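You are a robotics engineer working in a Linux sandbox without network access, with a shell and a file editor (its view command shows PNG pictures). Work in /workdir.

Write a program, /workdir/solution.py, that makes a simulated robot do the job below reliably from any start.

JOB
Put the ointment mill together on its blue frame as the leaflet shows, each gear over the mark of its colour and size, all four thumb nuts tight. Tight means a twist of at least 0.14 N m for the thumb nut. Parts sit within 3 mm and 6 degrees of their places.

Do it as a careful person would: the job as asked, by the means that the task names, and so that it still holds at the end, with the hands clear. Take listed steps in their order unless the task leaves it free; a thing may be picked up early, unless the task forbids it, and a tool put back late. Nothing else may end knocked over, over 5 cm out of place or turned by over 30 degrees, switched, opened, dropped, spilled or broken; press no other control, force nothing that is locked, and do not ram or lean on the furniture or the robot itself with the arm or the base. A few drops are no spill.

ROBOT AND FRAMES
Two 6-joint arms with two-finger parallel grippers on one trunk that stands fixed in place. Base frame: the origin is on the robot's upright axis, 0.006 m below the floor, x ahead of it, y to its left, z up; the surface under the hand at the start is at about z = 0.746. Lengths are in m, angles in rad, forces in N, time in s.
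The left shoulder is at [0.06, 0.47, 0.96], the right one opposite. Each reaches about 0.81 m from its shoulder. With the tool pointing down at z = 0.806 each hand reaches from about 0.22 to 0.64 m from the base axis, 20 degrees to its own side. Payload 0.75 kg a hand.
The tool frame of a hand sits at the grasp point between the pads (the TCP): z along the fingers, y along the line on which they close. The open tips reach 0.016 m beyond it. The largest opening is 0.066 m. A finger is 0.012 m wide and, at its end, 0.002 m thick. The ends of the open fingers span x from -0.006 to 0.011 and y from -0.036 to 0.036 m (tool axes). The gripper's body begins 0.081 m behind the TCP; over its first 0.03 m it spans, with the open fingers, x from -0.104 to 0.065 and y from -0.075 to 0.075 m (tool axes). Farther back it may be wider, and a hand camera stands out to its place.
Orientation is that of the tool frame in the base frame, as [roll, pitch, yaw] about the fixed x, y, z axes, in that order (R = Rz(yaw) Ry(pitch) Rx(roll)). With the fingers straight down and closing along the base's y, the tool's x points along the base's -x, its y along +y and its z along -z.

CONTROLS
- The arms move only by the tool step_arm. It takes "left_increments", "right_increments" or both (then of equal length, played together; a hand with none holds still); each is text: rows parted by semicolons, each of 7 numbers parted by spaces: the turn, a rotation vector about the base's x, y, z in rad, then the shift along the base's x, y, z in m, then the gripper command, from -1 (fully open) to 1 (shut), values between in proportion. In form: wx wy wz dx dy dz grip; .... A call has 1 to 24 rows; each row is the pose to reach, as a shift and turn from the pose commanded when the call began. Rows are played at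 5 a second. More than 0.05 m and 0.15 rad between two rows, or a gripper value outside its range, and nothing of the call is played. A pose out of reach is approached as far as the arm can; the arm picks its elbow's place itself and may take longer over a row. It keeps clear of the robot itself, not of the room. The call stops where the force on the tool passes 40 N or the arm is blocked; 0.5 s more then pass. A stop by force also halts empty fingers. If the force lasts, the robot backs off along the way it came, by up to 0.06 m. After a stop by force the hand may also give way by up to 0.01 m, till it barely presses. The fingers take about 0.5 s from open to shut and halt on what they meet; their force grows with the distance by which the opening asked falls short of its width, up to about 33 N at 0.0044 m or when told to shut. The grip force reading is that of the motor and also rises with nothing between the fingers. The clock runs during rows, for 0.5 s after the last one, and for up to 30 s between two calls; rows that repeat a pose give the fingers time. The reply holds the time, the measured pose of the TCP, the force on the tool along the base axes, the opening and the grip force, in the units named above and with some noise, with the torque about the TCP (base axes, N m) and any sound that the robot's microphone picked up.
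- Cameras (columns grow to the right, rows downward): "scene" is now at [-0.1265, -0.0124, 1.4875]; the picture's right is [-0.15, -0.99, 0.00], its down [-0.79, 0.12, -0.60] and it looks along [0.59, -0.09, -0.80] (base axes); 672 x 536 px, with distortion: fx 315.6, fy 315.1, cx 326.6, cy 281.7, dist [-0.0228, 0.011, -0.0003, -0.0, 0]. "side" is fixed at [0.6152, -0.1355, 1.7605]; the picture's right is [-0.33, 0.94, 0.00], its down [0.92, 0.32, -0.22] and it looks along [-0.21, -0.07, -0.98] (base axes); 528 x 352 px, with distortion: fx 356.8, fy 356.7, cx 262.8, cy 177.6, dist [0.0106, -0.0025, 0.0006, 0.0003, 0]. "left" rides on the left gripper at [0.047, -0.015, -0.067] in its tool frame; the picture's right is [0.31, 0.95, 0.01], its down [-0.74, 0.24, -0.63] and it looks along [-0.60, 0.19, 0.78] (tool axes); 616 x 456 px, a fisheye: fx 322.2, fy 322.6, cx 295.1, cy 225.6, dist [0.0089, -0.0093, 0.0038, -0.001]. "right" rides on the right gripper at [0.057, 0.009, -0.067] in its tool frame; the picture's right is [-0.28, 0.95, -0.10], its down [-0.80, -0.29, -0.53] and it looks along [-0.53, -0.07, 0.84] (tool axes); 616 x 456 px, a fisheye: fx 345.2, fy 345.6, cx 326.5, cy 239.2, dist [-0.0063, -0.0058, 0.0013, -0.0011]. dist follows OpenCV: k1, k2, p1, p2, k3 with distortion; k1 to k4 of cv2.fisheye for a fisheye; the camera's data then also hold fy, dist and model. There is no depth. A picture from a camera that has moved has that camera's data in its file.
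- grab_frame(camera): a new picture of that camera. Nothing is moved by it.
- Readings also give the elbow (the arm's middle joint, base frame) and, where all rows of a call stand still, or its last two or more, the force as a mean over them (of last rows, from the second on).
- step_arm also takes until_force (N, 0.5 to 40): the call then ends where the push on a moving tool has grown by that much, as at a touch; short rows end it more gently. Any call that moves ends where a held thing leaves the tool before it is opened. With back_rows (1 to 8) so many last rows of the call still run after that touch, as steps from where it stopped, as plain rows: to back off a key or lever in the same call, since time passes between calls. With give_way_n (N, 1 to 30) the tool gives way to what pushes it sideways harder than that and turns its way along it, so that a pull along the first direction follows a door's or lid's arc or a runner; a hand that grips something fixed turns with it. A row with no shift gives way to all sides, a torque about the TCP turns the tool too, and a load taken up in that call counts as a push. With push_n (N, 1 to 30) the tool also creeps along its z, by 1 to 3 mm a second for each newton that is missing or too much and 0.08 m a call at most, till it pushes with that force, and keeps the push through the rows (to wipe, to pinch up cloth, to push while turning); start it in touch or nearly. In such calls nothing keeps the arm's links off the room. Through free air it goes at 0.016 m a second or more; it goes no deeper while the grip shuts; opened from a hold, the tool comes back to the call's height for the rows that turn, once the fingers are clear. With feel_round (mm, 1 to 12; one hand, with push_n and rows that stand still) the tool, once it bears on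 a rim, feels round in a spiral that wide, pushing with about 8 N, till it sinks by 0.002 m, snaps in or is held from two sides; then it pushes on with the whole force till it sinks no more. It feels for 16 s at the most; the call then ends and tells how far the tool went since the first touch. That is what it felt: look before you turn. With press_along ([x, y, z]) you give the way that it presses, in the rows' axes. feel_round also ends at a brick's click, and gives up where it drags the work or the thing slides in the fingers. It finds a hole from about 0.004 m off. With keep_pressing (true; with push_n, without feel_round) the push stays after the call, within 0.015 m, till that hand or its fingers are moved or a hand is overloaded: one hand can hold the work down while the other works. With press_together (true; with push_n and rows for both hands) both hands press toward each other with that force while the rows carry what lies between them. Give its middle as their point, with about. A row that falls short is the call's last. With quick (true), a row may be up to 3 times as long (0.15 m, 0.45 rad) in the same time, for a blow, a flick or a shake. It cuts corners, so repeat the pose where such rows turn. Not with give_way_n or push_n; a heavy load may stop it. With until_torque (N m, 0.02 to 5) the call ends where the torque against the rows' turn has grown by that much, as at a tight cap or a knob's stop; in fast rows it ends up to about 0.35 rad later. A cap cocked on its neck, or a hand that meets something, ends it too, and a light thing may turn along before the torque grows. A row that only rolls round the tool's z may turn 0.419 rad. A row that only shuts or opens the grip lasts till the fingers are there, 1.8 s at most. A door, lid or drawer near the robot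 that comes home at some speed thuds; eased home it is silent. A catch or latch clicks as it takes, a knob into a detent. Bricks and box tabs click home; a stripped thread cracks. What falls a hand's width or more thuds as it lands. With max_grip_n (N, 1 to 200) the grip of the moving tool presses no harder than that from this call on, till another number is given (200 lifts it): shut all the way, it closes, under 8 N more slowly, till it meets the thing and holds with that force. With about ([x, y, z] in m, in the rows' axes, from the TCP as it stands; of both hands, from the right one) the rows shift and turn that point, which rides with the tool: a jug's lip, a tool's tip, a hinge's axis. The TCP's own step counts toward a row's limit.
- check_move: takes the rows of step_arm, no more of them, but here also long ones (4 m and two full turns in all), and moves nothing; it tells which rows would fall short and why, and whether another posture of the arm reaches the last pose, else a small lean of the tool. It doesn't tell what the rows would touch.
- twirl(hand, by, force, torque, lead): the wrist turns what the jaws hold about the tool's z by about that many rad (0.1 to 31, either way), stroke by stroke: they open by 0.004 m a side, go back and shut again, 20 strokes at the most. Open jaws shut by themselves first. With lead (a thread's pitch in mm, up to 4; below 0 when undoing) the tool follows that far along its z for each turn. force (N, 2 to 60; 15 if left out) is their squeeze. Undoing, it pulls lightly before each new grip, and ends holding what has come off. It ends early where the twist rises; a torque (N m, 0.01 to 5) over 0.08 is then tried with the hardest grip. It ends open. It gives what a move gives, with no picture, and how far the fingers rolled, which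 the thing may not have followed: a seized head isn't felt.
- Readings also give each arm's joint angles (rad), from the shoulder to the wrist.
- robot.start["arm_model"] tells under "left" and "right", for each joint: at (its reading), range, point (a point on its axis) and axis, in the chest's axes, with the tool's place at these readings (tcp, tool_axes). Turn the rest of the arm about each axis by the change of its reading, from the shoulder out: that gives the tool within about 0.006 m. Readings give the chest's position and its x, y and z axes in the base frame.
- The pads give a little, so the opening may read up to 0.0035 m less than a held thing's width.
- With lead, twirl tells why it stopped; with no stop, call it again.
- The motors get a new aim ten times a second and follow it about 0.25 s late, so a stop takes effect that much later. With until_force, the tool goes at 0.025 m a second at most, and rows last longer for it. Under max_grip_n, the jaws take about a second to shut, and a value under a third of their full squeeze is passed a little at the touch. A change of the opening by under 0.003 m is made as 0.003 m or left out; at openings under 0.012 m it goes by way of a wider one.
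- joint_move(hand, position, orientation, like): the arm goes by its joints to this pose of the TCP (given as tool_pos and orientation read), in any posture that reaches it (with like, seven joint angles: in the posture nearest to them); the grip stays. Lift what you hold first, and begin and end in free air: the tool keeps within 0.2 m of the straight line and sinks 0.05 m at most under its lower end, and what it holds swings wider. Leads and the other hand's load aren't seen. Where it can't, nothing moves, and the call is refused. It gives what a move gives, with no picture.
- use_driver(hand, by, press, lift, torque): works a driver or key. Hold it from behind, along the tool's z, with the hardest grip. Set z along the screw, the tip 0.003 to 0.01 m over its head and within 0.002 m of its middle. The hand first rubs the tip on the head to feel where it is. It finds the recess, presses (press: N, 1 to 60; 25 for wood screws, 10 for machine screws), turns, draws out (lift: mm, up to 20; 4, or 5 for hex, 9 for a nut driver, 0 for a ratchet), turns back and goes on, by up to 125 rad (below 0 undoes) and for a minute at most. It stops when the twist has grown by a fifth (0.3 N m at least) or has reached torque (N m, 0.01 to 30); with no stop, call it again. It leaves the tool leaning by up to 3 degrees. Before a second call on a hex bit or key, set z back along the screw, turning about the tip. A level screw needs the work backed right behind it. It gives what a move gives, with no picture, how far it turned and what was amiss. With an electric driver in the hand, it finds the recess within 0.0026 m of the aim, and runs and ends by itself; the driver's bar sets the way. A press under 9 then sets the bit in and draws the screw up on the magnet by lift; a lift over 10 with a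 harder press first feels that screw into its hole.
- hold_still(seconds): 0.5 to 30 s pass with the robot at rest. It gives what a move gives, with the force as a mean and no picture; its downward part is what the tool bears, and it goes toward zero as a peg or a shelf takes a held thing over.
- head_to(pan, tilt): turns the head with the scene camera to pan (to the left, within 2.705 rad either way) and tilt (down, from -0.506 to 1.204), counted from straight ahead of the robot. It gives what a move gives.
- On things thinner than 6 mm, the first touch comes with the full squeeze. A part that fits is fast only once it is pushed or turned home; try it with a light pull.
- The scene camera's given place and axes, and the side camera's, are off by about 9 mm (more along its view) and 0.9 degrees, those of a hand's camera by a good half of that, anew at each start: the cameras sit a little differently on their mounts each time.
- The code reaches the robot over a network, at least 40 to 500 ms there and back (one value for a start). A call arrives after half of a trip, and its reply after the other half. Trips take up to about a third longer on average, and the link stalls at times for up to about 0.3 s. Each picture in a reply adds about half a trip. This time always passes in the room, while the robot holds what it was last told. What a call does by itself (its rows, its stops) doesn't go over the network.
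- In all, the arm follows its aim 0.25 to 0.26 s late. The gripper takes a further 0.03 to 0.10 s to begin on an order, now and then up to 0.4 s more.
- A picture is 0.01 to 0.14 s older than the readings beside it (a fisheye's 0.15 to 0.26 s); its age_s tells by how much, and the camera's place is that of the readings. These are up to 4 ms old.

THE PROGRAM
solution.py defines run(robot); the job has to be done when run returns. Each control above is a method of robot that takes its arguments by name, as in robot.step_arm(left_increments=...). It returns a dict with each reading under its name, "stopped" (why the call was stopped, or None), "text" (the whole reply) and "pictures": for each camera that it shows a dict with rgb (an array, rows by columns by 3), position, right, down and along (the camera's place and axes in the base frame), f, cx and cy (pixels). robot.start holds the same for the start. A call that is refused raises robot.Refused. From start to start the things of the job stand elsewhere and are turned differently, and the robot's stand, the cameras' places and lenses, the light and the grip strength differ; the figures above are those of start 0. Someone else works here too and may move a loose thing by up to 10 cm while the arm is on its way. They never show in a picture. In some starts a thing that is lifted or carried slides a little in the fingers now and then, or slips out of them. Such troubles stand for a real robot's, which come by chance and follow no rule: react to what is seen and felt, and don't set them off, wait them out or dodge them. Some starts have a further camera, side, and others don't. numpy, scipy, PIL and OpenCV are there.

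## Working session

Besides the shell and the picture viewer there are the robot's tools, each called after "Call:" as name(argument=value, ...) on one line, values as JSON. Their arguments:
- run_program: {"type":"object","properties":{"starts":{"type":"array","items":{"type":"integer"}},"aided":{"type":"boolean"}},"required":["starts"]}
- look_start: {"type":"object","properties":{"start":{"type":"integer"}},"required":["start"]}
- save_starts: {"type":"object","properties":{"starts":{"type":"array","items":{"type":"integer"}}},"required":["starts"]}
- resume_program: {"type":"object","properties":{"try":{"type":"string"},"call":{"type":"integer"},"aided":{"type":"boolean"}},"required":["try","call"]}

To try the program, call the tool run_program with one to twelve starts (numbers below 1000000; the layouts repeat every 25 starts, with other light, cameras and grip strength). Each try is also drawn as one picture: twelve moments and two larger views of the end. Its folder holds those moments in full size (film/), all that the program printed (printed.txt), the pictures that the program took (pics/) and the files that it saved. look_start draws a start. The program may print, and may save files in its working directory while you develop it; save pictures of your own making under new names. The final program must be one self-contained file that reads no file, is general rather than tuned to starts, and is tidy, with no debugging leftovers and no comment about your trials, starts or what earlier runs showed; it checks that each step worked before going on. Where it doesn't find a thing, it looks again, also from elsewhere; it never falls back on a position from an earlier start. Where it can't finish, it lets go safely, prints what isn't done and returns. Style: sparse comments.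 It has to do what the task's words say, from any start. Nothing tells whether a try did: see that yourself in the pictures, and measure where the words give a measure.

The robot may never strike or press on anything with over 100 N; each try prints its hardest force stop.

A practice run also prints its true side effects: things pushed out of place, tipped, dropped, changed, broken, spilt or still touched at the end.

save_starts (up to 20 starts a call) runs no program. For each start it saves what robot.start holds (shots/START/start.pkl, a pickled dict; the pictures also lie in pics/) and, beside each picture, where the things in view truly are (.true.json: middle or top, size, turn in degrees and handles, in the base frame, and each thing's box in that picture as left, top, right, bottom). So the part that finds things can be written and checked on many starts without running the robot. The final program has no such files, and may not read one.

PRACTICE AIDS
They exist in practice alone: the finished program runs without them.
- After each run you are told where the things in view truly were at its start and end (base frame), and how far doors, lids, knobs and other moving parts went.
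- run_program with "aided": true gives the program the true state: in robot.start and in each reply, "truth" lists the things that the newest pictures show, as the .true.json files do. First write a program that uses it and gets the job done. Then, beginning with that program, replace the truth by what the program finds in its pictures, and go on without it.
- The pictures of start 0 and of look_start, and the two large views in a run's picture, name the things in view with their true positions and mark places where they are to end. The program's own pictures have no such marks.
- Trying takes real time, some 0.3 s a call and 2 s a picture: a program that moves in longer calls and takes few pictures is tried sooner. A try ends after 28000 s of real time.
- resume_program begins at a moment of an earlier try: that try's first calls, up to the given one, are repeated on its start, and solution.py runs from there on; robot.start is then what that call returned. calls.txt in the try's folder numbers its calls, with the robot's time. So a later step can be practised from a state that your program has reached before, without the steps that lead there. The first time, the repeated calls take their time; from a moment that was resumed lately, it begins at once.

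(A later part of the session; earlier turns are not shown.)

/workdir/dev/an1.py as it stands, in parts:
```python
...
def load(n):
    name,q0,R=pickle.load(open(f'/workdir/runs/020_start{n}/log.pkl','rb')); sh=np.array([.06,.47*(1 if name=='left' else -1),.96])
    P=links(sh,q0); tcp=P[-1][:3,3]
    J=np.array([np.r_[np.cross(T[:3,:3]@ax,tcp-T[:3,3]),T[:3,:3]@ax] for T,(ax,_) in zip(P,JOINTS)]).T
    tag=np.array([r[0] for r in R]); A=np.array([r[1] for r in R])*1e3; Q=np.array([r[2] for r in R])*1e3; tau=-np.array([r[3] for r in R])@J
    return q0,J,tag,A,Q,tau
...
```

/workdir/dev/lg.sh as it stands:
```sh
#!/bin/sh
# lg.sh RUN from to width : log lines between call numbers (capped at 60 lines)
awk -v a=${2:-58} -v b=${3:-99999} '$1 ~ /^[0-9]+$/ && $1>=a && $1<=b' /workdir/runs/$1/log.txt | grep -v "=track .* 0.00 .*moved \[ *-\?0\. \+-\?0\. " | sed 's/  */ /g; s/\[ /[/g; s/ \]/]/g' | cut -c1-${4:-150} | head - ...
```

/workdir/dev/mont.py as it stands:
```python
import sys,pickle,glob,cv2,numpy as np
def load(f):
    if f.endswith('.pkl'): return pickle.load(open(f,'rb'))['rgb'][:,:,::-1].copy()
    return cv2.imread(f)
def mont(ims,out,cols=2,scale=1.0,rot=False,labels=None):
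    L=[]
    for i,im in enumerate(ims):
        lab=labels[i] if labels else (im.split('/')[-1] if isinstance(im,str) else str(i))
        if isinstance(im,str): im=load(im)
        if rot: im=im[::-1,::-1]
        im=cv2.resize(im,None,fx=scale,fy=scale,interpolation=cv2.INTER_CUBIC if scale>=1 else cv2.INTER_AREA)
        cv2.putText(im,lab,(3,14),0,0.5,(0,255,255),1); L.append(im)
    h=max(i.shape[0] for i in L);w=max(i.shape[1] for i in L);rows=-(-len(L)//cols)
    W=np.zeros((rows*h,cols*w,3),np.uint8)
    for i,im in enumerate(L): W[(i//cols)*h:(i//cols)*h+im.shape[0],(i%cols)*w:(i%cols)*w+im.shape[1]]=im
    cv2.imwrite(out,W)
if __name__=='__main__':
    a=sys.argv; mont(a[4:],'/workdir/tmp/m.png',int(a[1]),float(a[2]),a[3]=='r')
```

Call:
run_program(starts=[20,1,18,23,24,17,2,11], aided=true)

```text
start 20: the program ran to its end; ended at 2289 s after 1363 calls; force stops 1, the hardest at 40 N; side effects: none; picture: runs/026_start20/film.png
truly, at the start (base frame, m): mill frame middle [0.524, -0.063, 0.804], turned -86.0 degrees; drive roller middle [0.661, 0.157, 0.778], turned -82.0 degrees; feed roller middle [0.543, 0.147, 0.778], turned -82.0 degrees; outlet roller middle [0.603, 0.141, 0.78], turned -82.0 degrees; clamp bar middle [0.585, -0.23, 0.75], turned -79.0 degrees; gear guard middle [0.584, -0.351, 0.798], turned -77.0 degrees; clamp bar middle [0.586, -0.281, 0.75], turned -67.0 degrees; gear guard middle [0.639, -0.392, 0.798], turned 92.0 degrees; hopper middle [0.316, -0.203, 0.76], turned -73.0 degrees; outlet chute middle [0.455, -0.222, 0.775], turned -13.0 degrees; catch pot middle [0.33, 0.017, 0.756], turned -85.0 degrees; thumb nut middle [0.357, 0.194, 0.748], turned -178.0 degrees; thumb nut middle [0.444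, 0.227, 0.748], turned -163.0 degrees; thumb nut middle [0.337, 0.091, 0.748], turned -168.0 degrees; thumb nut middle [0.421, 0.139, 0.748], turned 172.0 degrees; epidermis block middle [0.424, -0.442, 0.749], turned -111.0 degrees
truly, at the end (base frame, m): mill frame middle [0.31, -0.047, 0.804], turned -89.0 degrees; drive roller middle [0.339, -0.048, 0.822], turned -89.0 degrees; feed roller middle [0.375, -0.039, 0.822], turned -89.0 degrees; outlet roller middle [0.304, -0.055, 0.824], turned -89.0 degrees; clamp bar middle [0.339, 0.013, 0.857], turned -89.0 degrees; gear guard middle [0.34, -0.13, 0.809], turned -89.0 degrees; clamp bar middle [0.34, -0.105, 0.857], turned -89.0 degrees; gear guard middle [0.339, 0.036, 0.809], turned 91.0 degrees; hopper middle [0.358, -0.045, 0.861], turned -89.0 degrees; outlet chute middle [0.263, -0.048, 0.787], turned -89.0 degrees; catch pot middle [0.227, -0.047, 0.767], turned 146.0 degrees; thumb nut middle [0.273, 0.012, 0.867], turned -57.0 degrees; thumb nut middle [0.406, -0.105, 0.867], turned 92.0 degrees; thumb nut middle [0.274, -0.107, 0.867], turned -132.0 degrees; thumb nut middle [0.404, 0.013, 0.867], turned -175.0 degrees; epidermis block middle [0.425, -0.444, 0.749], turned -110.0 degrees
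[]
calls 1363 wall 2848 cpu 258 MB 500

start 1: the program ran to its end; ended at 1948 s after 1345 calls; force stops 2, the hardest at 40 N; side effects: none; picture: runs/026_start1/film.png
truly, at the start (base frame, m): mill frame middle [0.504, -0.147, 0.799], turned -98.0 degrees; drive roller middle [0.674, 0.094, 0.774], turned -102.0 degrees; feed roller middle [0.563, 0.125, 0.774], turned -102.0 degrees; outlet roller middle [0.617, 0.099, 0.776], turned -102.0 degrees; clamp bar middle [0.598, -0.314, 0.747], turned -82.0 degrees; gear guard middle [0.545, -0.446, 0.793], turned -100.0 degrees; clamp bar middle [0.613, -0.38, 0.747], turned -77.0 degrees; gear guard middle [0.592, -0.518, 0.793], turned 73.0 degrees; hopper middle [0.283, -0.289, 0.757], turned -87.0 degrees; outlet chute middle [0.438, -0.338, 0.771], turned 9.0 degrees; catch pot middle [0.357, -0.072, 0.752], turned -90.0 degrees; thumb nut middle [0.392, 0.158, 0.745], turned 166.0 degrees; thumb nut middle [0.338, 0.069, 0.745], turned -143.0 degrees; thumb nut middle [0.397, 0.096, 0.745], turned 167.0 degrees; thumb nut middle [0.421, 0.04, 0.745], turned 140.0 degrees; epidermis block middle [0.372, -0.532, 0.746], turned -111.0 degrees
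truly, at the end (base frame, m): mill frame middle [0.307, -0.071, 0.799], turned -94.0 degrees; drive roller middle [0.335, -0.073, 0.817], turned -94.0 degrees; feed roller middle [0.37, -0.068, 0.816], turned -94.0 degrees; outlet roller middle [0.3, -0.077, 0.819], turned -94.0 degrees; clamp bar middle [0.332, -0.129, 0.851], turned -94.0 degrees; gear guard middle [0.33, -0.153, 0.804], turned -94.0 degrees; clamp bar middle [0.34, -0.015, 0.851], turned -94.0 degrees; gear guard middle [0.341, 0.008, 0.804], turned 86.0 degrees; hopper middle [0.353, -0.073, 0.855], turned -94.0 degrees; outlet chute middle [0.262, -0.067, 0.782], turned -94.0 degrees; catch pot middle [0.227, -0.065, 0.763], turned 56.0 degrees; thumb nut middle [0.268, -0.126, 0.86], turned 145.0 degrees; thumb nut middle [0.276, -0.011, 0.86], turned -55.0 degrees; thumb nut middle [0.403, -0.019, 0.86], turned 113.0 degrees; thumb nut middle [0.395, -0.134, 0.86], turned -142.0 degrees; epidermis block middle [0.372, -0.532, 0.746], turned -111.0 degrees
[]
calls 1345 wall 2570 cpu 317 MB 484

start 18: the program ran to its end; ended at 2193 s after 1340 calls; force stops 2, the hardest at 40 N; side effects: none; picture: runs/026_start18/film.png
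truly, at the start (base frame, m): mill frame middle [0.506, -0.061, 0.802], turned -84.0 degrees; drive roller middle [0.629, 0.16, 0.776], turned -103.0 degrees; feed roller middle [0.515, 0.193, 0.776], turned -103.0 degrees; outlet roller middle [0.569, 0.166, 0.778], turned -103.0 degrees; clamp bar middle [0.597, -0.192, 0.748], turned -71.0 degrees; gear guard middle [0.572, -0.306, 0.796], turned -84.0 degrees; clamp bar middle [0.58, -0.255, 0.748], turned -88.0 degrees; gear guard middle [0.647, -0.364, 0.796], turned 97.0 degrees; hopper middle [0.352, -0.345, 0.758], turned -105.0 degrees; outlet chute middle [0.324, -0.169, 0.773], turned -6.0 degrees; catch pot middle [0.417, 0.111, 0.753], turned -68.0 degrees; thumb nut middle [0.317, 0.238, 0.745], turned 164.0 degrees; thumb nut middle [0.445, 0.259, 0.745], turned -161.0 degrees; thumb nut middle [0.298, 0.049, 0.745], turned -160.0 degrees; thumb nut middle [0.367, 0.16, 0.745], turned 156.0 degrees; roller cradle middle [0.571, 0.173, 0.752], turned -103.0 degrees
truly, at the end (base frame, m): mill frame middle [0.303, -0.089, 0.802], turned -87.0 degrees; drive roller middle [0.333, -0.089, 0.82], turned -87.0 degrees; feed roller middle [0.367, -0.078, 0.819], turned -87.0 degrees; outlet roller middle [0.298, -0.097, 0.822], turned -87.0 degrees; clamp bar middle [0.335, -0.147, 0.855], turned -88.0 degrees; gear guard middle [0.329, -0.005, 0.807], turned 93.0 degrees; clamp bar middle [0.329, -0.029, 0.855], turned -87.0 degrees; gear guard middle [0.336, -0.171, 0.807], turned -88.0 degrees; hopper middle [0.35, -0.087, 0.859], turned 93.0 degrees; outlet chute middle [0.256, -0.091, 0.784], turned -87.0 degrees; catch pot middle [0.22, -0.094, 0.765], turned 164.0 degrees; thumb nut middle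 [0.401, -0.144, 0.864], turned -170.0 degrees; thumb nut middle [0.395, -0.026, 0.864], turned 49.0 degrees; thumb nut middle [0.264, -0.032, 0.864], turned 82.0 degrees; thumb nut middle [0.269, -0.15, 0.864], turned -159.0 degrees; epidermis block middle [0.46, -0.423, 0.746], turned -145.0 degrees
[]
calls 1340 wall 3042 cpu 456 MB 517

start 23: the program ran to its end; ended at 2279 s after 1314 calls; force stops 0; side effects: none; picture: runs/026_start23/film.png
truly, at the start (base frame, m): mill frame middle [0.528, 0.018, 0.796], turned -97.0 degrees; drive roller middle [0.655, 0.234, 0.77], turned -96.0 degrees; feed roller middle [0.54, 0.252, 0.77], turned -95.0 degrees; outlet roller middle [0.597, 0.233, 0.772], turned -95.0 degrees; clamp bar middle [0.581, -0.139, 0.742], turned -99.0 degrees; gear guard middle [0.621, -0.243, 0.789], turned -105.0 degrees; clamp bar middle [0.59, -0.189, 0.742], turned -103.0 degrees; gear guard middle [0.571, -0.32, 0.789], turned 76.0 degrees; hopper middle [0.307, -0.224, 0.752], turned -96.0 degrees; outlet chute middle [0.416, -0.13, 0.767], turned -11.0 degrees; catch pot middle [0.375, 0.066, 0.748], turned -97.0 degrees; thumb nut middle [0.459, 0.193, 0.74], turned 173.0 degrees; thumb nut middle [0.375, 0.198, 0.74], turned 151.0 degrees; thumb nut middle [0.331, 0.156, 0.74], turned 166.0 degrees; thumb nut middle [0.486, 0.261, 0.74], turned -135.0 degrees; epidermis block middle [0.42, -0.367, 0.741], turned -84.0 degrees
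truly, at the end (base frame, m): mill frame middle [0.322, 0.004, 0.796], turned -84.0 degrees; drive roller middle [0.351, 0.006, 0.813], turned -84.0 degrees; feed roller middle [0.384, 0.018, 0.813], turned -84.0 degrees; outlet roller middle [0.317, -0.004, 0.815], turned -84.0 degrees; clamp bar middle [0.345, 0.065, 0.848], turned -84.0 degrees; gear guard middle [0.359, -0.075, 0.801], turned -84.0 degrees; clamp bar middle [0.357, -0.051, 0.848], turned -84.0 degrees; gear guard middle [0.343, 0.088, 0.801], turned 96.0 degrees; hopper middle [0.369, 0.01, 0.852], turned -84.0 degrees; outlet chute middle [0.276, 0.0, 0.778], turned -85.0 degrees; catch pot middle [0.24, -0.004, 0.759], turned 119.0 degrees; thumb nut middle [0.421, -0.045, 0.857], turned -81.0 degrees; thumb nut middle [0.41, 0.071, 0.857], turned 14.0 degrees; thumb nut middle [0.292, -0.058, 0.857], turned 48.0 degrees; thumb nut middle [0.28, 0.058, 0.857], turned -129.0 degrees; fat block middle [0.413, -0.474, 0.748], turned -89.0 degrees
[]
calls 1314 wall 3286 cpu 562 MB 505

start 24: the program ran to its end; ended at 2448 s after 1426 calls; force stops 2, the hardest at 40 N; side effects: none; picture: runs/026_start24/film.png
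truly, at the start (base frame, m): mill frame middle [0.52, -0.096, 0.794], turned -95.0 degrees; drive roller middle [0.687, 0.115, 0.768], turned -94.0 degrees; feed roller middle [0.569, 0.13, 0.768], turned -94.0 degrees; outlet roller middle [0.628, 0.112, 0.77], turned -94.0 degrees; clamp bar middle [0.582, -0.271, 0.74], turned -98.0 degrees; gear guard middle [0.527, -0.373, 0.788], turned -94.0 degrees; clamp bar middle [0.481, -0.32, 0.74], turned -79.0 degrees; gear guard middle [0.614, -0.421, 0.788], turned 107.0 degrees; hopper middle [0.323, -0.264, 0.75], turned -63.0 degrees; outlet chute middle [0.332, -0.123, 0.765], turned -12.0 degrees; catch pot middle [0.326, 0.025, 0.745], turned -107.0 degrees; thumb nut middle [0.408, 0.1, 0.738], turned -169.0 degrees; thumb nut middle [0.348, 0.169, 0.738], turned -160.0 degrees; thumb nut middle [0.32, 0.09, 0.738], turned 145.0 degrees; thumb nut middle [0.448, 0.116, 0.738], turned 162.0 degrees; roller cradle middle [0.628, 0.119, 0.744], turned -94.0 degrees
truly, at the end (base frame, m): mill frame middle [0.301, -0.043, 0.794], turned -90.0 degrees; drive roller middle [0.33, -0.043, 0.813], turned -89.0 degrees; feed roller middle [0.366, -0.036, 0.812], turned -90.0 degrees; outlet roller middle [0.295, -0.05, 0.814], turned -90.0 degrees; clamp bar middle [0.33, 0.017, 0.848], turned -90.0 degrees; gear guard middle [0.331, -0.126, 0.8], turned -90.0 degrees; clamp bar middle [0.331, -0.102, 0.848], turned -90.0 degrees; gear guard middle [0.33, 0.04, 0.8], turned 90.0 degrees; hopper middle [0.348, -0.042, 0.852], turned 91.0 degrees; outlet chute middle [0.254, -0.044, 0.777], turned -90.0 degrees; catch pot middle [0.217, -0.045, 0.757], turned 126.0 degrees; thumb nut middle [0.396, 0.017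, 0.857], turned 78.0 degrees; thumb nut middle [0.265, -0.103, 0.857], turned -12.0 degrees; thumb nut middle [0.264, 0.016, 0.857], turned -14.0 degrees; thumb nut middle [0.397, -0.102, 0.857], turned -169.0 degrees; epidermis block middle [0.383, -0.496, 0.739], turned -56.0 degrees
[]
calls 1426 wall 3061 cpu 329 MB 505

start 17: the program ran to its end; ended at 4250 s after 1873 calls; force stops 1, the hardest at 40 N; side effects: none; picture: runs/026_start17/film.png
truly, at the start (base frame, m): mill frame middle [0.507, -0.092, 0.806], turned -100.0 degrees; drive roller middle [0.623, 0.148, 0.779], turned -105.0 degrees; feed roller middle [0.506, 0.186, 0.779], turned -104.0 degrees; outlet roller middle [0.562, 0.156, 0.781], turned -104.0 degrees; clamp bar middle [0.549, -0.235, 0.75], turned -94.0 degrees; gear guard middle [0.607, -0.359, 0.8], turned -98.0 degrees; clamp bar middle [0.541, -0.292, 0.75], turned -102.0 degrees; gear guard middle [0.562, -0.41, 0.8], turned 60.0 degrees; hopper middle [0.385, -0.37, 0.761], turned -63.0 degrees; outlet chute middle [0.401, -0.245, 0.776], turned 9.0 degrees; catch pot middle [0.302, -0.006, 0.756], turned -65.0 degrees; thumb nut middle [0.271, 0.101, 0.748], turned -162.0 degrees; thumb nut middle [0.337, 0.137, 0.748], turned -155.0 degrees; thumb nut middle [0.348, 0.187, 0.748], turned 144.0 degrees; thumb nut middle [0.418, 0.108, 0.748], turned 161.0 degrees; epidermis block middle [0.415, -0.491, 0.748], turned -94.0 degrees
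truly, at the end (base frame, m): mill frame middle [0.309, -0.041, 0.806], turned -92.0 degrees; drive roller middle [0.34, -0.041, 0.825], turned -92.0 degrees; feed roller middle [0.377, -0.036, 0.824], turned -92.0 degrees; outlet roller middle [0.303, -0.048, 0.827], turned -91.0 degrees; clamp bar middle [0.338, -0.102, 0.861], turned -92.0 degrees; gear guard middle [0.537, 0.019, 0.751], turned -73.0 degrees; clamp bar middle [0.342, 0.02, 0.861], turned -92.0 degrees; gear guard middle [0.571, -0.411, 0.751], turned -99.0 degrees; hopper middle [0.359, -0.041, 0.866], turned -92.0 degrees; outlet chute middle [0.261, -0.039, 0.788], turned -92.0 degrees; catch pot middle [0.223, -0.039, 0.767], turned -132.0 degrees; thumb nut middle [0.407, -0.105, 0.871], turned -137.0 degrees; thumb nut middle [0.273, 0.022, 0.871], turned 155.0 degrees; thumb nut middle [0.41, 0.018, 0.871], turned 50.0 degrees; thumb nut middle [0.27, -0.101, 0.871], turned 177.0 degrees; epidermis block middle [0.415, -0.491, 0.748], turned -94.0 degrees
gave up a guard is not to be found
gave up there is no way to move the guard
['fit the guard', 'fit the guard']
calls 1873 wall 4864 cpu 1200 MB 734

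start 2: the program ran to its end; ended at 2608 s after 1574 calls; force stops 0; side effects: none; picture: runs/026_start2/film.png
truly, at the start (base frame, m): mill frame middle [0.608, -0.069, 0.796], turned -88.0 degrees; drive roller middle [0.692, 0.149, 0.771], turned 91.0 degrees; feed roller middle [0.576, 0.154, 0.77], turned -89.0 degrees; outlet roller middle [0.634, 0.141, 0.772], turned -90.0 degrees; clamp bar middle [0.58, -0.22, 0.743], turned -88.0 degrees; gear guard middle [0.576, -0.305, 0.79], turned -101.0 degrees; clamp bar middle [0.508, -0.255, 0.743], turned -89.0 degrees; gear guard middle [0.669, -0.391, 0.79], turned 84.0 degrees; hopper middle [0.381, -0.259, 0.753], turned -88.0 degrees; outlet chute middle [0.383, -0.141, 0.767], turned -10.0 degrees; catch pot middle [0.477, 0.152, 0.748], turned -104.0 degrees; thumb nut middle [0.315, 0.213, 0.741], turned -168.0 degrees; thumb nut middle [0.454, 0.239, 0.741], turned 148.0 degrees; thumb nut middle [0.391, 0.127, 0.741], turned -160.0 degrees; thumb nut middle [0.512, 0.224, 0.741], turned 155.0 degrees; epidermis block middle [0.442, -0.448, 0.742], turned -94.0 degrees
truly, at the end (base frame, m): mill frame middle [0.307, -0.029, 0.796], turned -92.0 degrees; drive roller middle [0.336, -0.031, 0.814], turned -92.0 degrees; feed roller middle [0.37, -0.023, 0.813], turned -92.0 degrees; outlet roller middle [0.301, -0.037, 0.815], turned -92.0 degrees; clamp bar middle [0.338, 0.028, 0.848], turned -92.0 degrees; gear guard middle [0.334, -0.111, 0.801], turned -92.0 degrees; clamp bar middle [0.334, -0.087, 0.848], turned -92.0 degrees; gear guard middle [0.338, 0.051, 0.801], turned 88.0 degrees; hopper middle [0.353, -0.029, 0.852], turned 88.0 degrees; outlet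 chute middle [0.261, -0.028, 0.779], turned -92.0 degrees; catch pot middle [0.225, -0.028, 0.759], turned 101.0 degrees; thumb nut middle [0.398, -0.09, 0.857], turned -11.0 degrees; thumb nut middle [0.401, 0.026, 0.857], turned 99.0 degrees; thumb nut middle [0.273, 0.03, 0.857], turned 17.0 degrees; thumb nut middle [0.27, -0.086, 0.857], turned 60.0 degrees; epidermis block middle [0.44, -0.447, 0.742], turned -94.0 degrees
[]
calls 1574 wall 3545 cpu 642 MB 485

start 11: the program ran to its end; ended at 5557 s after 2360 calls; force stops 2, the hardest at 40 N; side effects: none; picture: runs/026_start11/film.png
truly, at the start (base frame, m): mill frame middle [0.498, -0.108, 0.796], turned -94.0 degrees; drive roller middle [0.669, 0.134, 0.77], turned -98.0 degrees; feed roller middle [0.548, 0.157, 0.769], turned -98.0 degrees; outlet roller middle [0.607, 0.135, 0.772], turned -98.0 degrees; clamp bar middle [0.589, -0.254, 0.741], turned -102.0 degrees; gear guard middle [0.585, -0.373, 0.79], turned -87.0 degrees; clamp bar middle [0.565, -0.305, 0.741], turned -108.0 degrees; gear guard middle [0.54, -0.424, 0.79], turned 80.0 degrees; hopper middle [0.393, -0.373, 0.751], turned -81.0 degrees; outlet chute middle [0.383, -0.248, 0.766], turned -4.0 degrees; catch pot middle [0.379, 0.048, 0.746], turned -95.0 degrees; thumb nut middle [0.335, 0.128, 0.738], turned -165.0 degrees; thumb nut middle [0.396, 0.214, 0.738], turned 160.0 degrees; thumb nut middle [0.422, 0.171, 0.738], turned -169.0 degrees; thumb nut middle [0.449, 0.102, 0.738], turned 162.0 degrees; epidermis block middle [0.416, -0.494, 0.74], turned -95.0 degrees
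truly, at the end (base frame, m): mill frame middle [0.308, -0.1, 0.796], turned -91.0 degrees; drive roller middle [0.339, -0.101, 0.815], turned -91.0 degrees; feed roller middle [0.376, -0.094, 0.815], turned -90.0 degrees; outlet roller middle [0.302, -0.106, 0.817], turned -91.0 degrees; clamp bar middle [0.34, -0.038, 0.851], turned -91.0 degrees; gear guard middle [0.586, -0.371, 0.79], turned -89.0 degrees; clamp bar middle [0.339, -0.161, 0.851], turned -91.0 degrees; gear guard middle [0.574, -0.401, 0.791], turned 91.0 degrees; hopper middle [0.358, -0.099, 0.856], turned -91.0 degrees; outlet chute middle [0.26, -0.099, 0.778], turned -90.0 degrees; catch pot middle [0.222, -0.1, 0.758], turned -165.0 degrees; thumb nut middle [0.226, 0.141, 0.738], turned 108.0 degrees; thumb nut middle [0.27, -0.161, 0.861], turned 74.0 degrees; thumb nut middle [0.422, 0.171, 0.738], turned -169.0 degrees; thumb nut middle [0.408, -0.04, 0.861], turned -55.0 degrees; epidermis block middle [0.416, -0.494, 0.74], turned -95.0 degrees
gave up a guard is not to be found
gave up a guard is not to be found
gave up a guard is not to be found
gave up a guard is not to be found
['fit the guard', 'fit the guard', 'fit the thumb nut', 'fit the thumb nut']
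calls 2360 wall 6042 cpu 1625 MB 736
```

```bash
cd /workdir; cp -r src tmp/src_026; for s in 20 1 18 23 24 2; do echo "== $s"; grep -E "TROUBLE|TOSSED|GAVE|=relay.*<|!!" runs/026_start$s/log.txt | cut -c1-125 | sed -E 's/ +/ /g' | head -14; done
```

```text
== 20
 213 391 !! step_arm stopped in row 6 (left hand): the force on the tool passed its limit at 40 N (the readings are from
 425 714 TOSSED chute
 425 714 TROUBLE install the chute is not where it was
 440 746 =relay chute <right c2.9 lean69 drop0>
 780 1269 TOSSED thumb nut
 780 1269 TROUBLE install the thumb nut is not where it was
1267 2109 TOSSED hopper
1267 2109 TROUBLE install the hopper is not where it was
1279 2132 =relay hopper <right c0.7 lean31 drop0>
== 1
 175 277 !! step_arm stopped in row 6 (left hand): the force on the tool passed its limit at 40 N (the readings are from 
 179 284 !! step_arm stopped in row 4 (left hand): the force on the tool passed its limit at 40 N (the readings are from 
 377 535 TOSSED pot
 377 535 TROUBLE install the pot is not where it was
 436 630 TROUBLE sight the chute is not where it was
 446 648 =relay chute <right c1.2 lean19 drop0>
 540 787 TOSSED guard
 540 787 TROUBLE install the guard is not where it was
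 555 840 TROUBLE sight the guard is not where it was
 565 855 =relay guard <right c0.8 lean30 drop0>
 646 987 =relay guard <right c1.3 lean60 drop0>
 757 1116 TOSSED clamp bar
 757 1116 TROUBLE install the clamp bar is not where it was
== 18
 152 271 !! step_arm stopped in row 13 (left hand): the force on the tool passed its limit at 40 N (the readings are from
 156 279 !! step_arm stopped in row 8 (left hand): the force on the tool passed its limit at 40 N (the readings are from
 220 388 TOSSED feed roller
 220 388 TROUBLE install the feed roller is not where it was
 400 692 TOSSED chute
 400 692 TROUBLE install the chute is not where it was
 412 714 =relay chute <right c1.4 lean29 drop0>
1181 1876 TOSSED hopper
1181 1876 TROUBLE install the hopper is not where it was
1193 1898 =relay hopper <right c2.1 lean90 drop0>
1206 1946 !! step_arm stopped in row 4 (right hand): the held thing left the tool; the commanded pose is now the measured
1206 1946 TROUBLE pick the hopper is not where it was
1219 1967 =relay hopper <right c2.6 lean90 drop0>
1259 2054 =relay hopper <right c1.0 lean46 drop0>
== 23
 61 147 TROUBLE sight the pot is not where it was
 265 484 TOSSED outlet roller
 265 484 TROUBLE install the outlet roller is not where it was
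 277 508 =relay outlet roller <left c3.5 lean110 drop0>
 315 605 =relay outlet roller <left c3.6 lean61 drop0>
 497 894 TOSSED guard
 497 894 TROUBLE install the guard is not where it was
 775 1330 TOSSED thumb nut
 775 1330 TROUBLE install the thumb nut is not where it was
1094 1853 =relay thumb nut <left c3.2 lean135 drop0>
1132 1947 =relay thumb nut <left c0.5 lean75 drop0>
== 24
 199 351 !! step_arm stopped in row 4 (left hand): the force on the tool passed its limit at 40 N (the readings are from 
 242 425 !! step_arm stopped in row 4 (left hand): the force on the tool passed its limit at 40 N (the readings are from
 462 760 TOSSED chute
 462 760 TROUBLE install the chute is not where it was
 475 785 =relay chute <right c2.5 lean66 drop0>
 659 1093 TROUBLE sight the clamp bar is not where it was
 792 1316 TOSSED thumb nut
 792 1316 TROUBLE install the thumb nut is not where it was
1292 2173 TOSSED hopper
1292 2173 TROUBLE install the hopper is not where it was
1304 2196 =relay hopper <right c2.3 lean90 drop0>
1344 2294 =relay hopper <right c0.9 lean31 drop0>
== 2
 359 587 TOSSED feed roller
 359 587 TROUBLE install the feed roller is not where it was
 373 620 =relay feed roller <left c2.7 lean80 drop0>
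 419 724 =relay feed roller <left c3.2 lean23 drop0>
 622 1043 TOSSED chute
 622 1043 TROUBLE install the chute is not where it was
 634 1065 =relay chute <right c1.1 lean75 drop0>
 650 1115 !! step_arm stopped in row 5 (right hand): the held thing left the tool; the commanded pose is now the measure
 650 1115 TROUBLE travel the chute is not where it was
 663 1138 =relay chute <right c1.7 lean75 drop0>
 702 1226 =relay chute <right c1.3 lean41 drop0>
 795 1381 !! step_arm stopped in row 4 (right hand): the held thing left the tool; the commanded pose is now the measured
 795 1381 TROUBLE travel the guard is not where it was
1485 2450 TOSSED hopper
```

```bash
cd /workdir; for s in 17 11; do echo "== $s"; grep -E "TROUBLE|TOSSED|GAVE|=relay|=find.*guard.*vs|!!" runs/026_start$s/log.txt | sed -E 's/ +/ /g' | cut -c1-150 | head -24; done
```

```text
== 17
 59 114 =find guard vs truth [ 0.3 -7.6 -0.1] yaw -98/-98 tilt 0/0 vs truth [-4.4 -1.3 -0. ] yaw 60/60 tilt 0/0
 140 258 !! step_arm stopped in row 8 (left hand): the force on the tool passed its limit at 40 N (the readings are from after the stop); the commande
 216 370 =relay feed roller None
 352 586 TOSSED pot
 352 586 TROUBLE install the pot is not where it was
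 478 778 TOSSED guard
 478 778 TROUBLE install the guard is not where it was
 588 1175 TROUBLE search_table a guard is not to be found
 588 1175 GAVE UP a guard is not to be found
 752 1656 TROUBLE search_table a guard is not to be found
 914 2147 TROUBLE search_table a guard is not to be found
1076 2653 TROUBLE search_table a guard is not to be found
1238 3156 =find guard vs truth [ -4.9 -17.9 -4.6] yaw -100/80 tilt 105/74
1241 3189 TROUBLE sight the guard is not where it was
1251 3208 =find guard vs truth [ -6.4 -19.5 -0.6] yaw 74/-45 tilt 93/87
1251 3208 =relay guard <right c5.4 lean90 drop0>
1254 3237 TROUBLE sight the guard lies another way round
1254 3237 =relay guard <right c1.6 lean60 drop0>
1258 3246 TROUBLE sight the guard is not where it was
1268 3265 =find guard vs truth [-1.7 0.5 0.4] yaw 79/80 tilt 75/74
1268 3265 =relay guard None
1268 3265 TROUBLE put_aside there is no way to move the guard
1268 3265 GAVE UP there is no way to move the guard
1287 3317 TOSSED clamp bar
== 11
 58 104 =find guard vs truth [-4.4 1.9 1.1] yaw -86/-87 tilt 0/0 vs truth [-4.4 2.4 1. ] yaw 80/80 tilt 0/0
 169 294 !! step_arm stopped in row 5 (left hand): the force on the tool passed its limit at 40 N (the readings are from after the stop); the commande
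 173 302 !! step_arm stopped in row 5 (left hand): the force on the tool passed its limit at 40 N (the readings are from after the stop); the commande
 208 348 =relay feed roller None
 303 494 TOSSED outlet roller
 303 494 TROUBLE install the outlet roller is not where it was
 315 515 =relay outlet roller None
 477 768 TOSSED guard
 477 768 TROUBLE install the guard is not where it was
 590 1144 TROUBLE search_table a guard is not to be found
 590 1144 GAVE UP a guard is not to be found
 752 1569 TROUBLE search_table a guard is not to be found
 912 2001 TROUBLE search_table a guard is not to be found
1072 2449 TROUBLE search_table a guard is not to be found
1232 2895 TROUBLE search_table a guard is not to be found
1392 3335 TROUBLE search_table a guard is not to be found
1552 3776 TROUBLE search_table a guard is not to be found
1712 4213 TROUBLE search_table a guard is not to be found
1712 4213 GAVE UP a guard is not to be found
1837 4408 TOSSED thumb nut
1837 4408 TROUBLE install the thumb nut is not where it was
1949 4702 TROUBLE search_table a guard is not to be found
1949 4702 GAVE UP a guard is not to be found
2188 5107 !! step_arm heard: thud
```

```bash
cd /workdir; ls runs/026_start11/ov | awk -F_ '$1>=470 && $1<=510' | tr '\n' ' '; echo; ls runs/026_start17/ov | awk -F_ '$1>=470 && $1<=510' | tr '\n' ' '; echo; ls runs/026_start1/ov | awk -F_ '$1>=415 && $1<=446' | tr '\n' ' '; python3 - <<'E'
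import pickle,glob,os
for run,name,a,b in (('026_start1','chute',0,450),('024_start24','chute',0,135),('026_start11','guard',460,500),('026_start17','guard',460,500)):
    last=set()
    for f in sorted(glob.glob('/workdir/runs/%s/raw/*.truth'%run)):
        n=int(os.path.basename(f)[:4])
        if a<=n<=b:
            for o in pickle.load(open(f,'rb')):
                if name in o['name']:
                    k=(tuple(round(x,3) for x in o['centre']),o['yaw'],o['tilt'])
                    if k not in last: print(run,'prev',globals().get('p'),'now',n,k)
                    last.add(k); p=n
E
```

```text
0473_right.jpg 0482_right.jpg 0485_right.jpg 0489_right.jpg 0492_right.jpg 0495_right.jpg 0498_right.jpg 0501_right.jpg 0504_right.jpg 0508_right.jpg 
0474_right.jpg 0483_right.jpg 0486_right.jpg 0490_right.jpg 0493_right.jpg 0496_right.jpg 0499_right.jpg 0502_right.jpg 0505_right.jpg 0508_right.jpg 
0415_left.jpg 0425_right.jpg 0426_left.jpg 0431_right.jpg 0432_left.jpg 0436_right.jpg 0439_right.jpg 0442_right.jpg 0446_right.jpg 026_start1 prev None now 7 ((0.438, -0.338, 0.771), 9.0, 0)
026_start1 prev 391 now 394 ((0.414, -0.409, 0.755), -1.0, 63)
024_start24 prev 449 now 7 ((0.332, -0.123, 0.765), -12.0, 0)
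024_start24 prev 100 now 116 ((0.288, -0.062, 0.748), -21.0, 63)
026_start11 prev 132 now 462 ((0.585, -0.373, 0.79), -87.0, 0)
026_start11 prev 462 now 462 ((0.54, -0.424, 0.79), 80.0, 0)
026_start11 prev 473 now 473 ((0.539, -0.425, 0.802), 80.0, 1)
026_start11 prev 473 now 482 ((0.586, -0.371, 0.79), -89.0, 0)
026_start11 prev 482 now 482 ((0.574, -0.401, 0.791), 91.0, 12)
026_start17 prev 498 now 463 ((0.607, -0.359, 0.8), -98.0, 0)
026_start17 prev 463 now 463 ((0.562, -0.41, 0.8), 60.0, 0)
026_start17 prev 474 now 474 ((0.56, -0.41, 0.82), 60.0, 0)
026_start17 prev 474 now 483 ((0.624, -0.29, 0.759), -45.0, 87)
026_start17 prev 483 now 483 ((0.576, -0.391, 0.766), 80.0, 74)
```

```bash
cd /workdir; dev/lg.sh 026_start1 384 398 130 20; python3 dev/mont.py 3 0.55 n runs/026_start11/ov/04{82,85,89}* runs/026_start17/ov/04{83,86,90}*
```

```text
 384 548 =travel left [330. 450. 1060.]@0 [2. -0.9 0.5 0.2 0.8 -0.]
 385 552 =travel right [244.7 -234.2 969.4]@92 [-0.5 -1. -1.1 -0.9 0.7 -0.2]
 389 560 =travel right [318.8 -423. 952.1]@-22 [-1.4 0.6 1.2 -0.3 1.2 0.]
 391 561 =track pot 0.71 ['0.72/357', 'p1.00'] moved [-0.2 0.5 -0.1 0.1 0.1 0.] vs truth [-4.7 -3.3 1.4] yaw -0/-109 tilt 0/0
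 391 561 =track pot 0.70 ['0.72/357', 'p1.00'] moved [-0.2 0.5 -0.1 0.1 0.1 0.] vs truth [-4.7 -3.3 1.4] yaw -0/-109 tilt 0/0
 391 561 =track pot 0.62 ['0.66/213', 'p1.00'] moved [-0.3 -0.1 -1.4 -2.9 -2.8 0.] vs truth [-3.7 -4. 0.5] yaw -90/-109 tilt 176/0
 391 561 =track pot 0.71 ['0.72/352', 'p1.00'] moved [0.4 -0.4 -11.2 -0.8 -1.3 0.] vs truth [-4.7 -3.3 2.6] yaw 0/-109 tilt 2/0
 391 561 =track pot 0.63 ['0.65/213', 'p1.00'] moved [-0.7 -0.5 -12.1 -2.5 -2.6 0.1] vs truth [-4.3 -3.7 2.3] yaw -83/-109 tilt 17
 391 561 =track pot 0.66 ['0.69/351', 'p1.00'] moved [5.3 -6.1 -22. -0.7 -1.6 0.1] vs truth [-5.1 -3.1 4.3] yaw 0/-109 tilt 2/0
 391 561 =track pot 0.65 ['0.68/352', 'p1.00'] moved [5.1 18.3 -21.8 -1.7 -1.1 0.1] vs truth [-5.2 -3.6 4.4] yaw 0/-109 tilt 2/0
 391 561 =track pot 0.47 ['0.47/367', 'p1.00'] moved [2.9 29. -5.6 -20. 3.2 -0.7] vs truth [-6.9 -8.9 6.8] yaw -1/-109 tilt 20/0
 391 561 =track pot 0.60 ['0.65/213', 'p1.00'] moved [-40.1 15. -1.8 -2.9 -2.2 0.] vs truth [-2.6 -4.4 0.3] yaw -102/-109 tilt 176
 391 561 =track pot 0.71 ['0.72/351', 'p1.00'] moved [-0.3 0.4 -1.3 -0.2 -0.2 0.] vs truth [-4.3 -3.5 1.5] yaw 0/-109 tilt 2/0
 391 561 =track pot 0.71 ['0.72/357', 'p1.00'] moved [-0.6 0.7 -0.1 0.1 0.1 0.] vs truth [-4.7 -3.3 1.4] yaw -0/-109 tilt 0/0
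 391 561 =track pot 0.70 ['0.72/351', 'p1.00'] moved [0.1 0.2 -2.7 -0. 0. 0.] vs truth [-4.4 -3.3 1.8] yaw 0/-109 tilt 2/0
 391 561 =track pot 0.71 ['0.72/352', 'p1.00'] moved [0.2 0.8 -2.7 0.7 -0.3 0.1] vs truth [-4.5 -3.5 1.9] yaw 0/-109 tilt 2/0
 391 561 =track pot 0.62 ['0.65/213', 'p1.00'] moved [-0.7 -0.1 -2. -0.5 0.1 0.1] vs truth [-3.9 -4. 0.9] yaw -92/-109 tilt 176/0
 391 561 =track pot 0.61 ['0.66/213', 'p1.00'] moved [-0.9 0.1 -0.5 -0.2 0. 0.1] vs truth [-3.7 -4.1 0.5] yaw -91/-109 tilt 176/0
 391 561 =track pot 0.60 ['0.65/213', 'p1.00'] moved [-2.2 0.6 -0.3 -0.1 -0.4 0.1] vs truth [-3.5 -4.2 0.3] yaw -93/-109 tilt 176/
 391 561 =track pot 0.61 ['0.62/367', 'p1.00'] moved [1.3 6.9 -4.2 12.9 -1.4 -0.2] vs truth [-5.8 -5.3 3.7] yaw -1/-109 tilt 7/0
```

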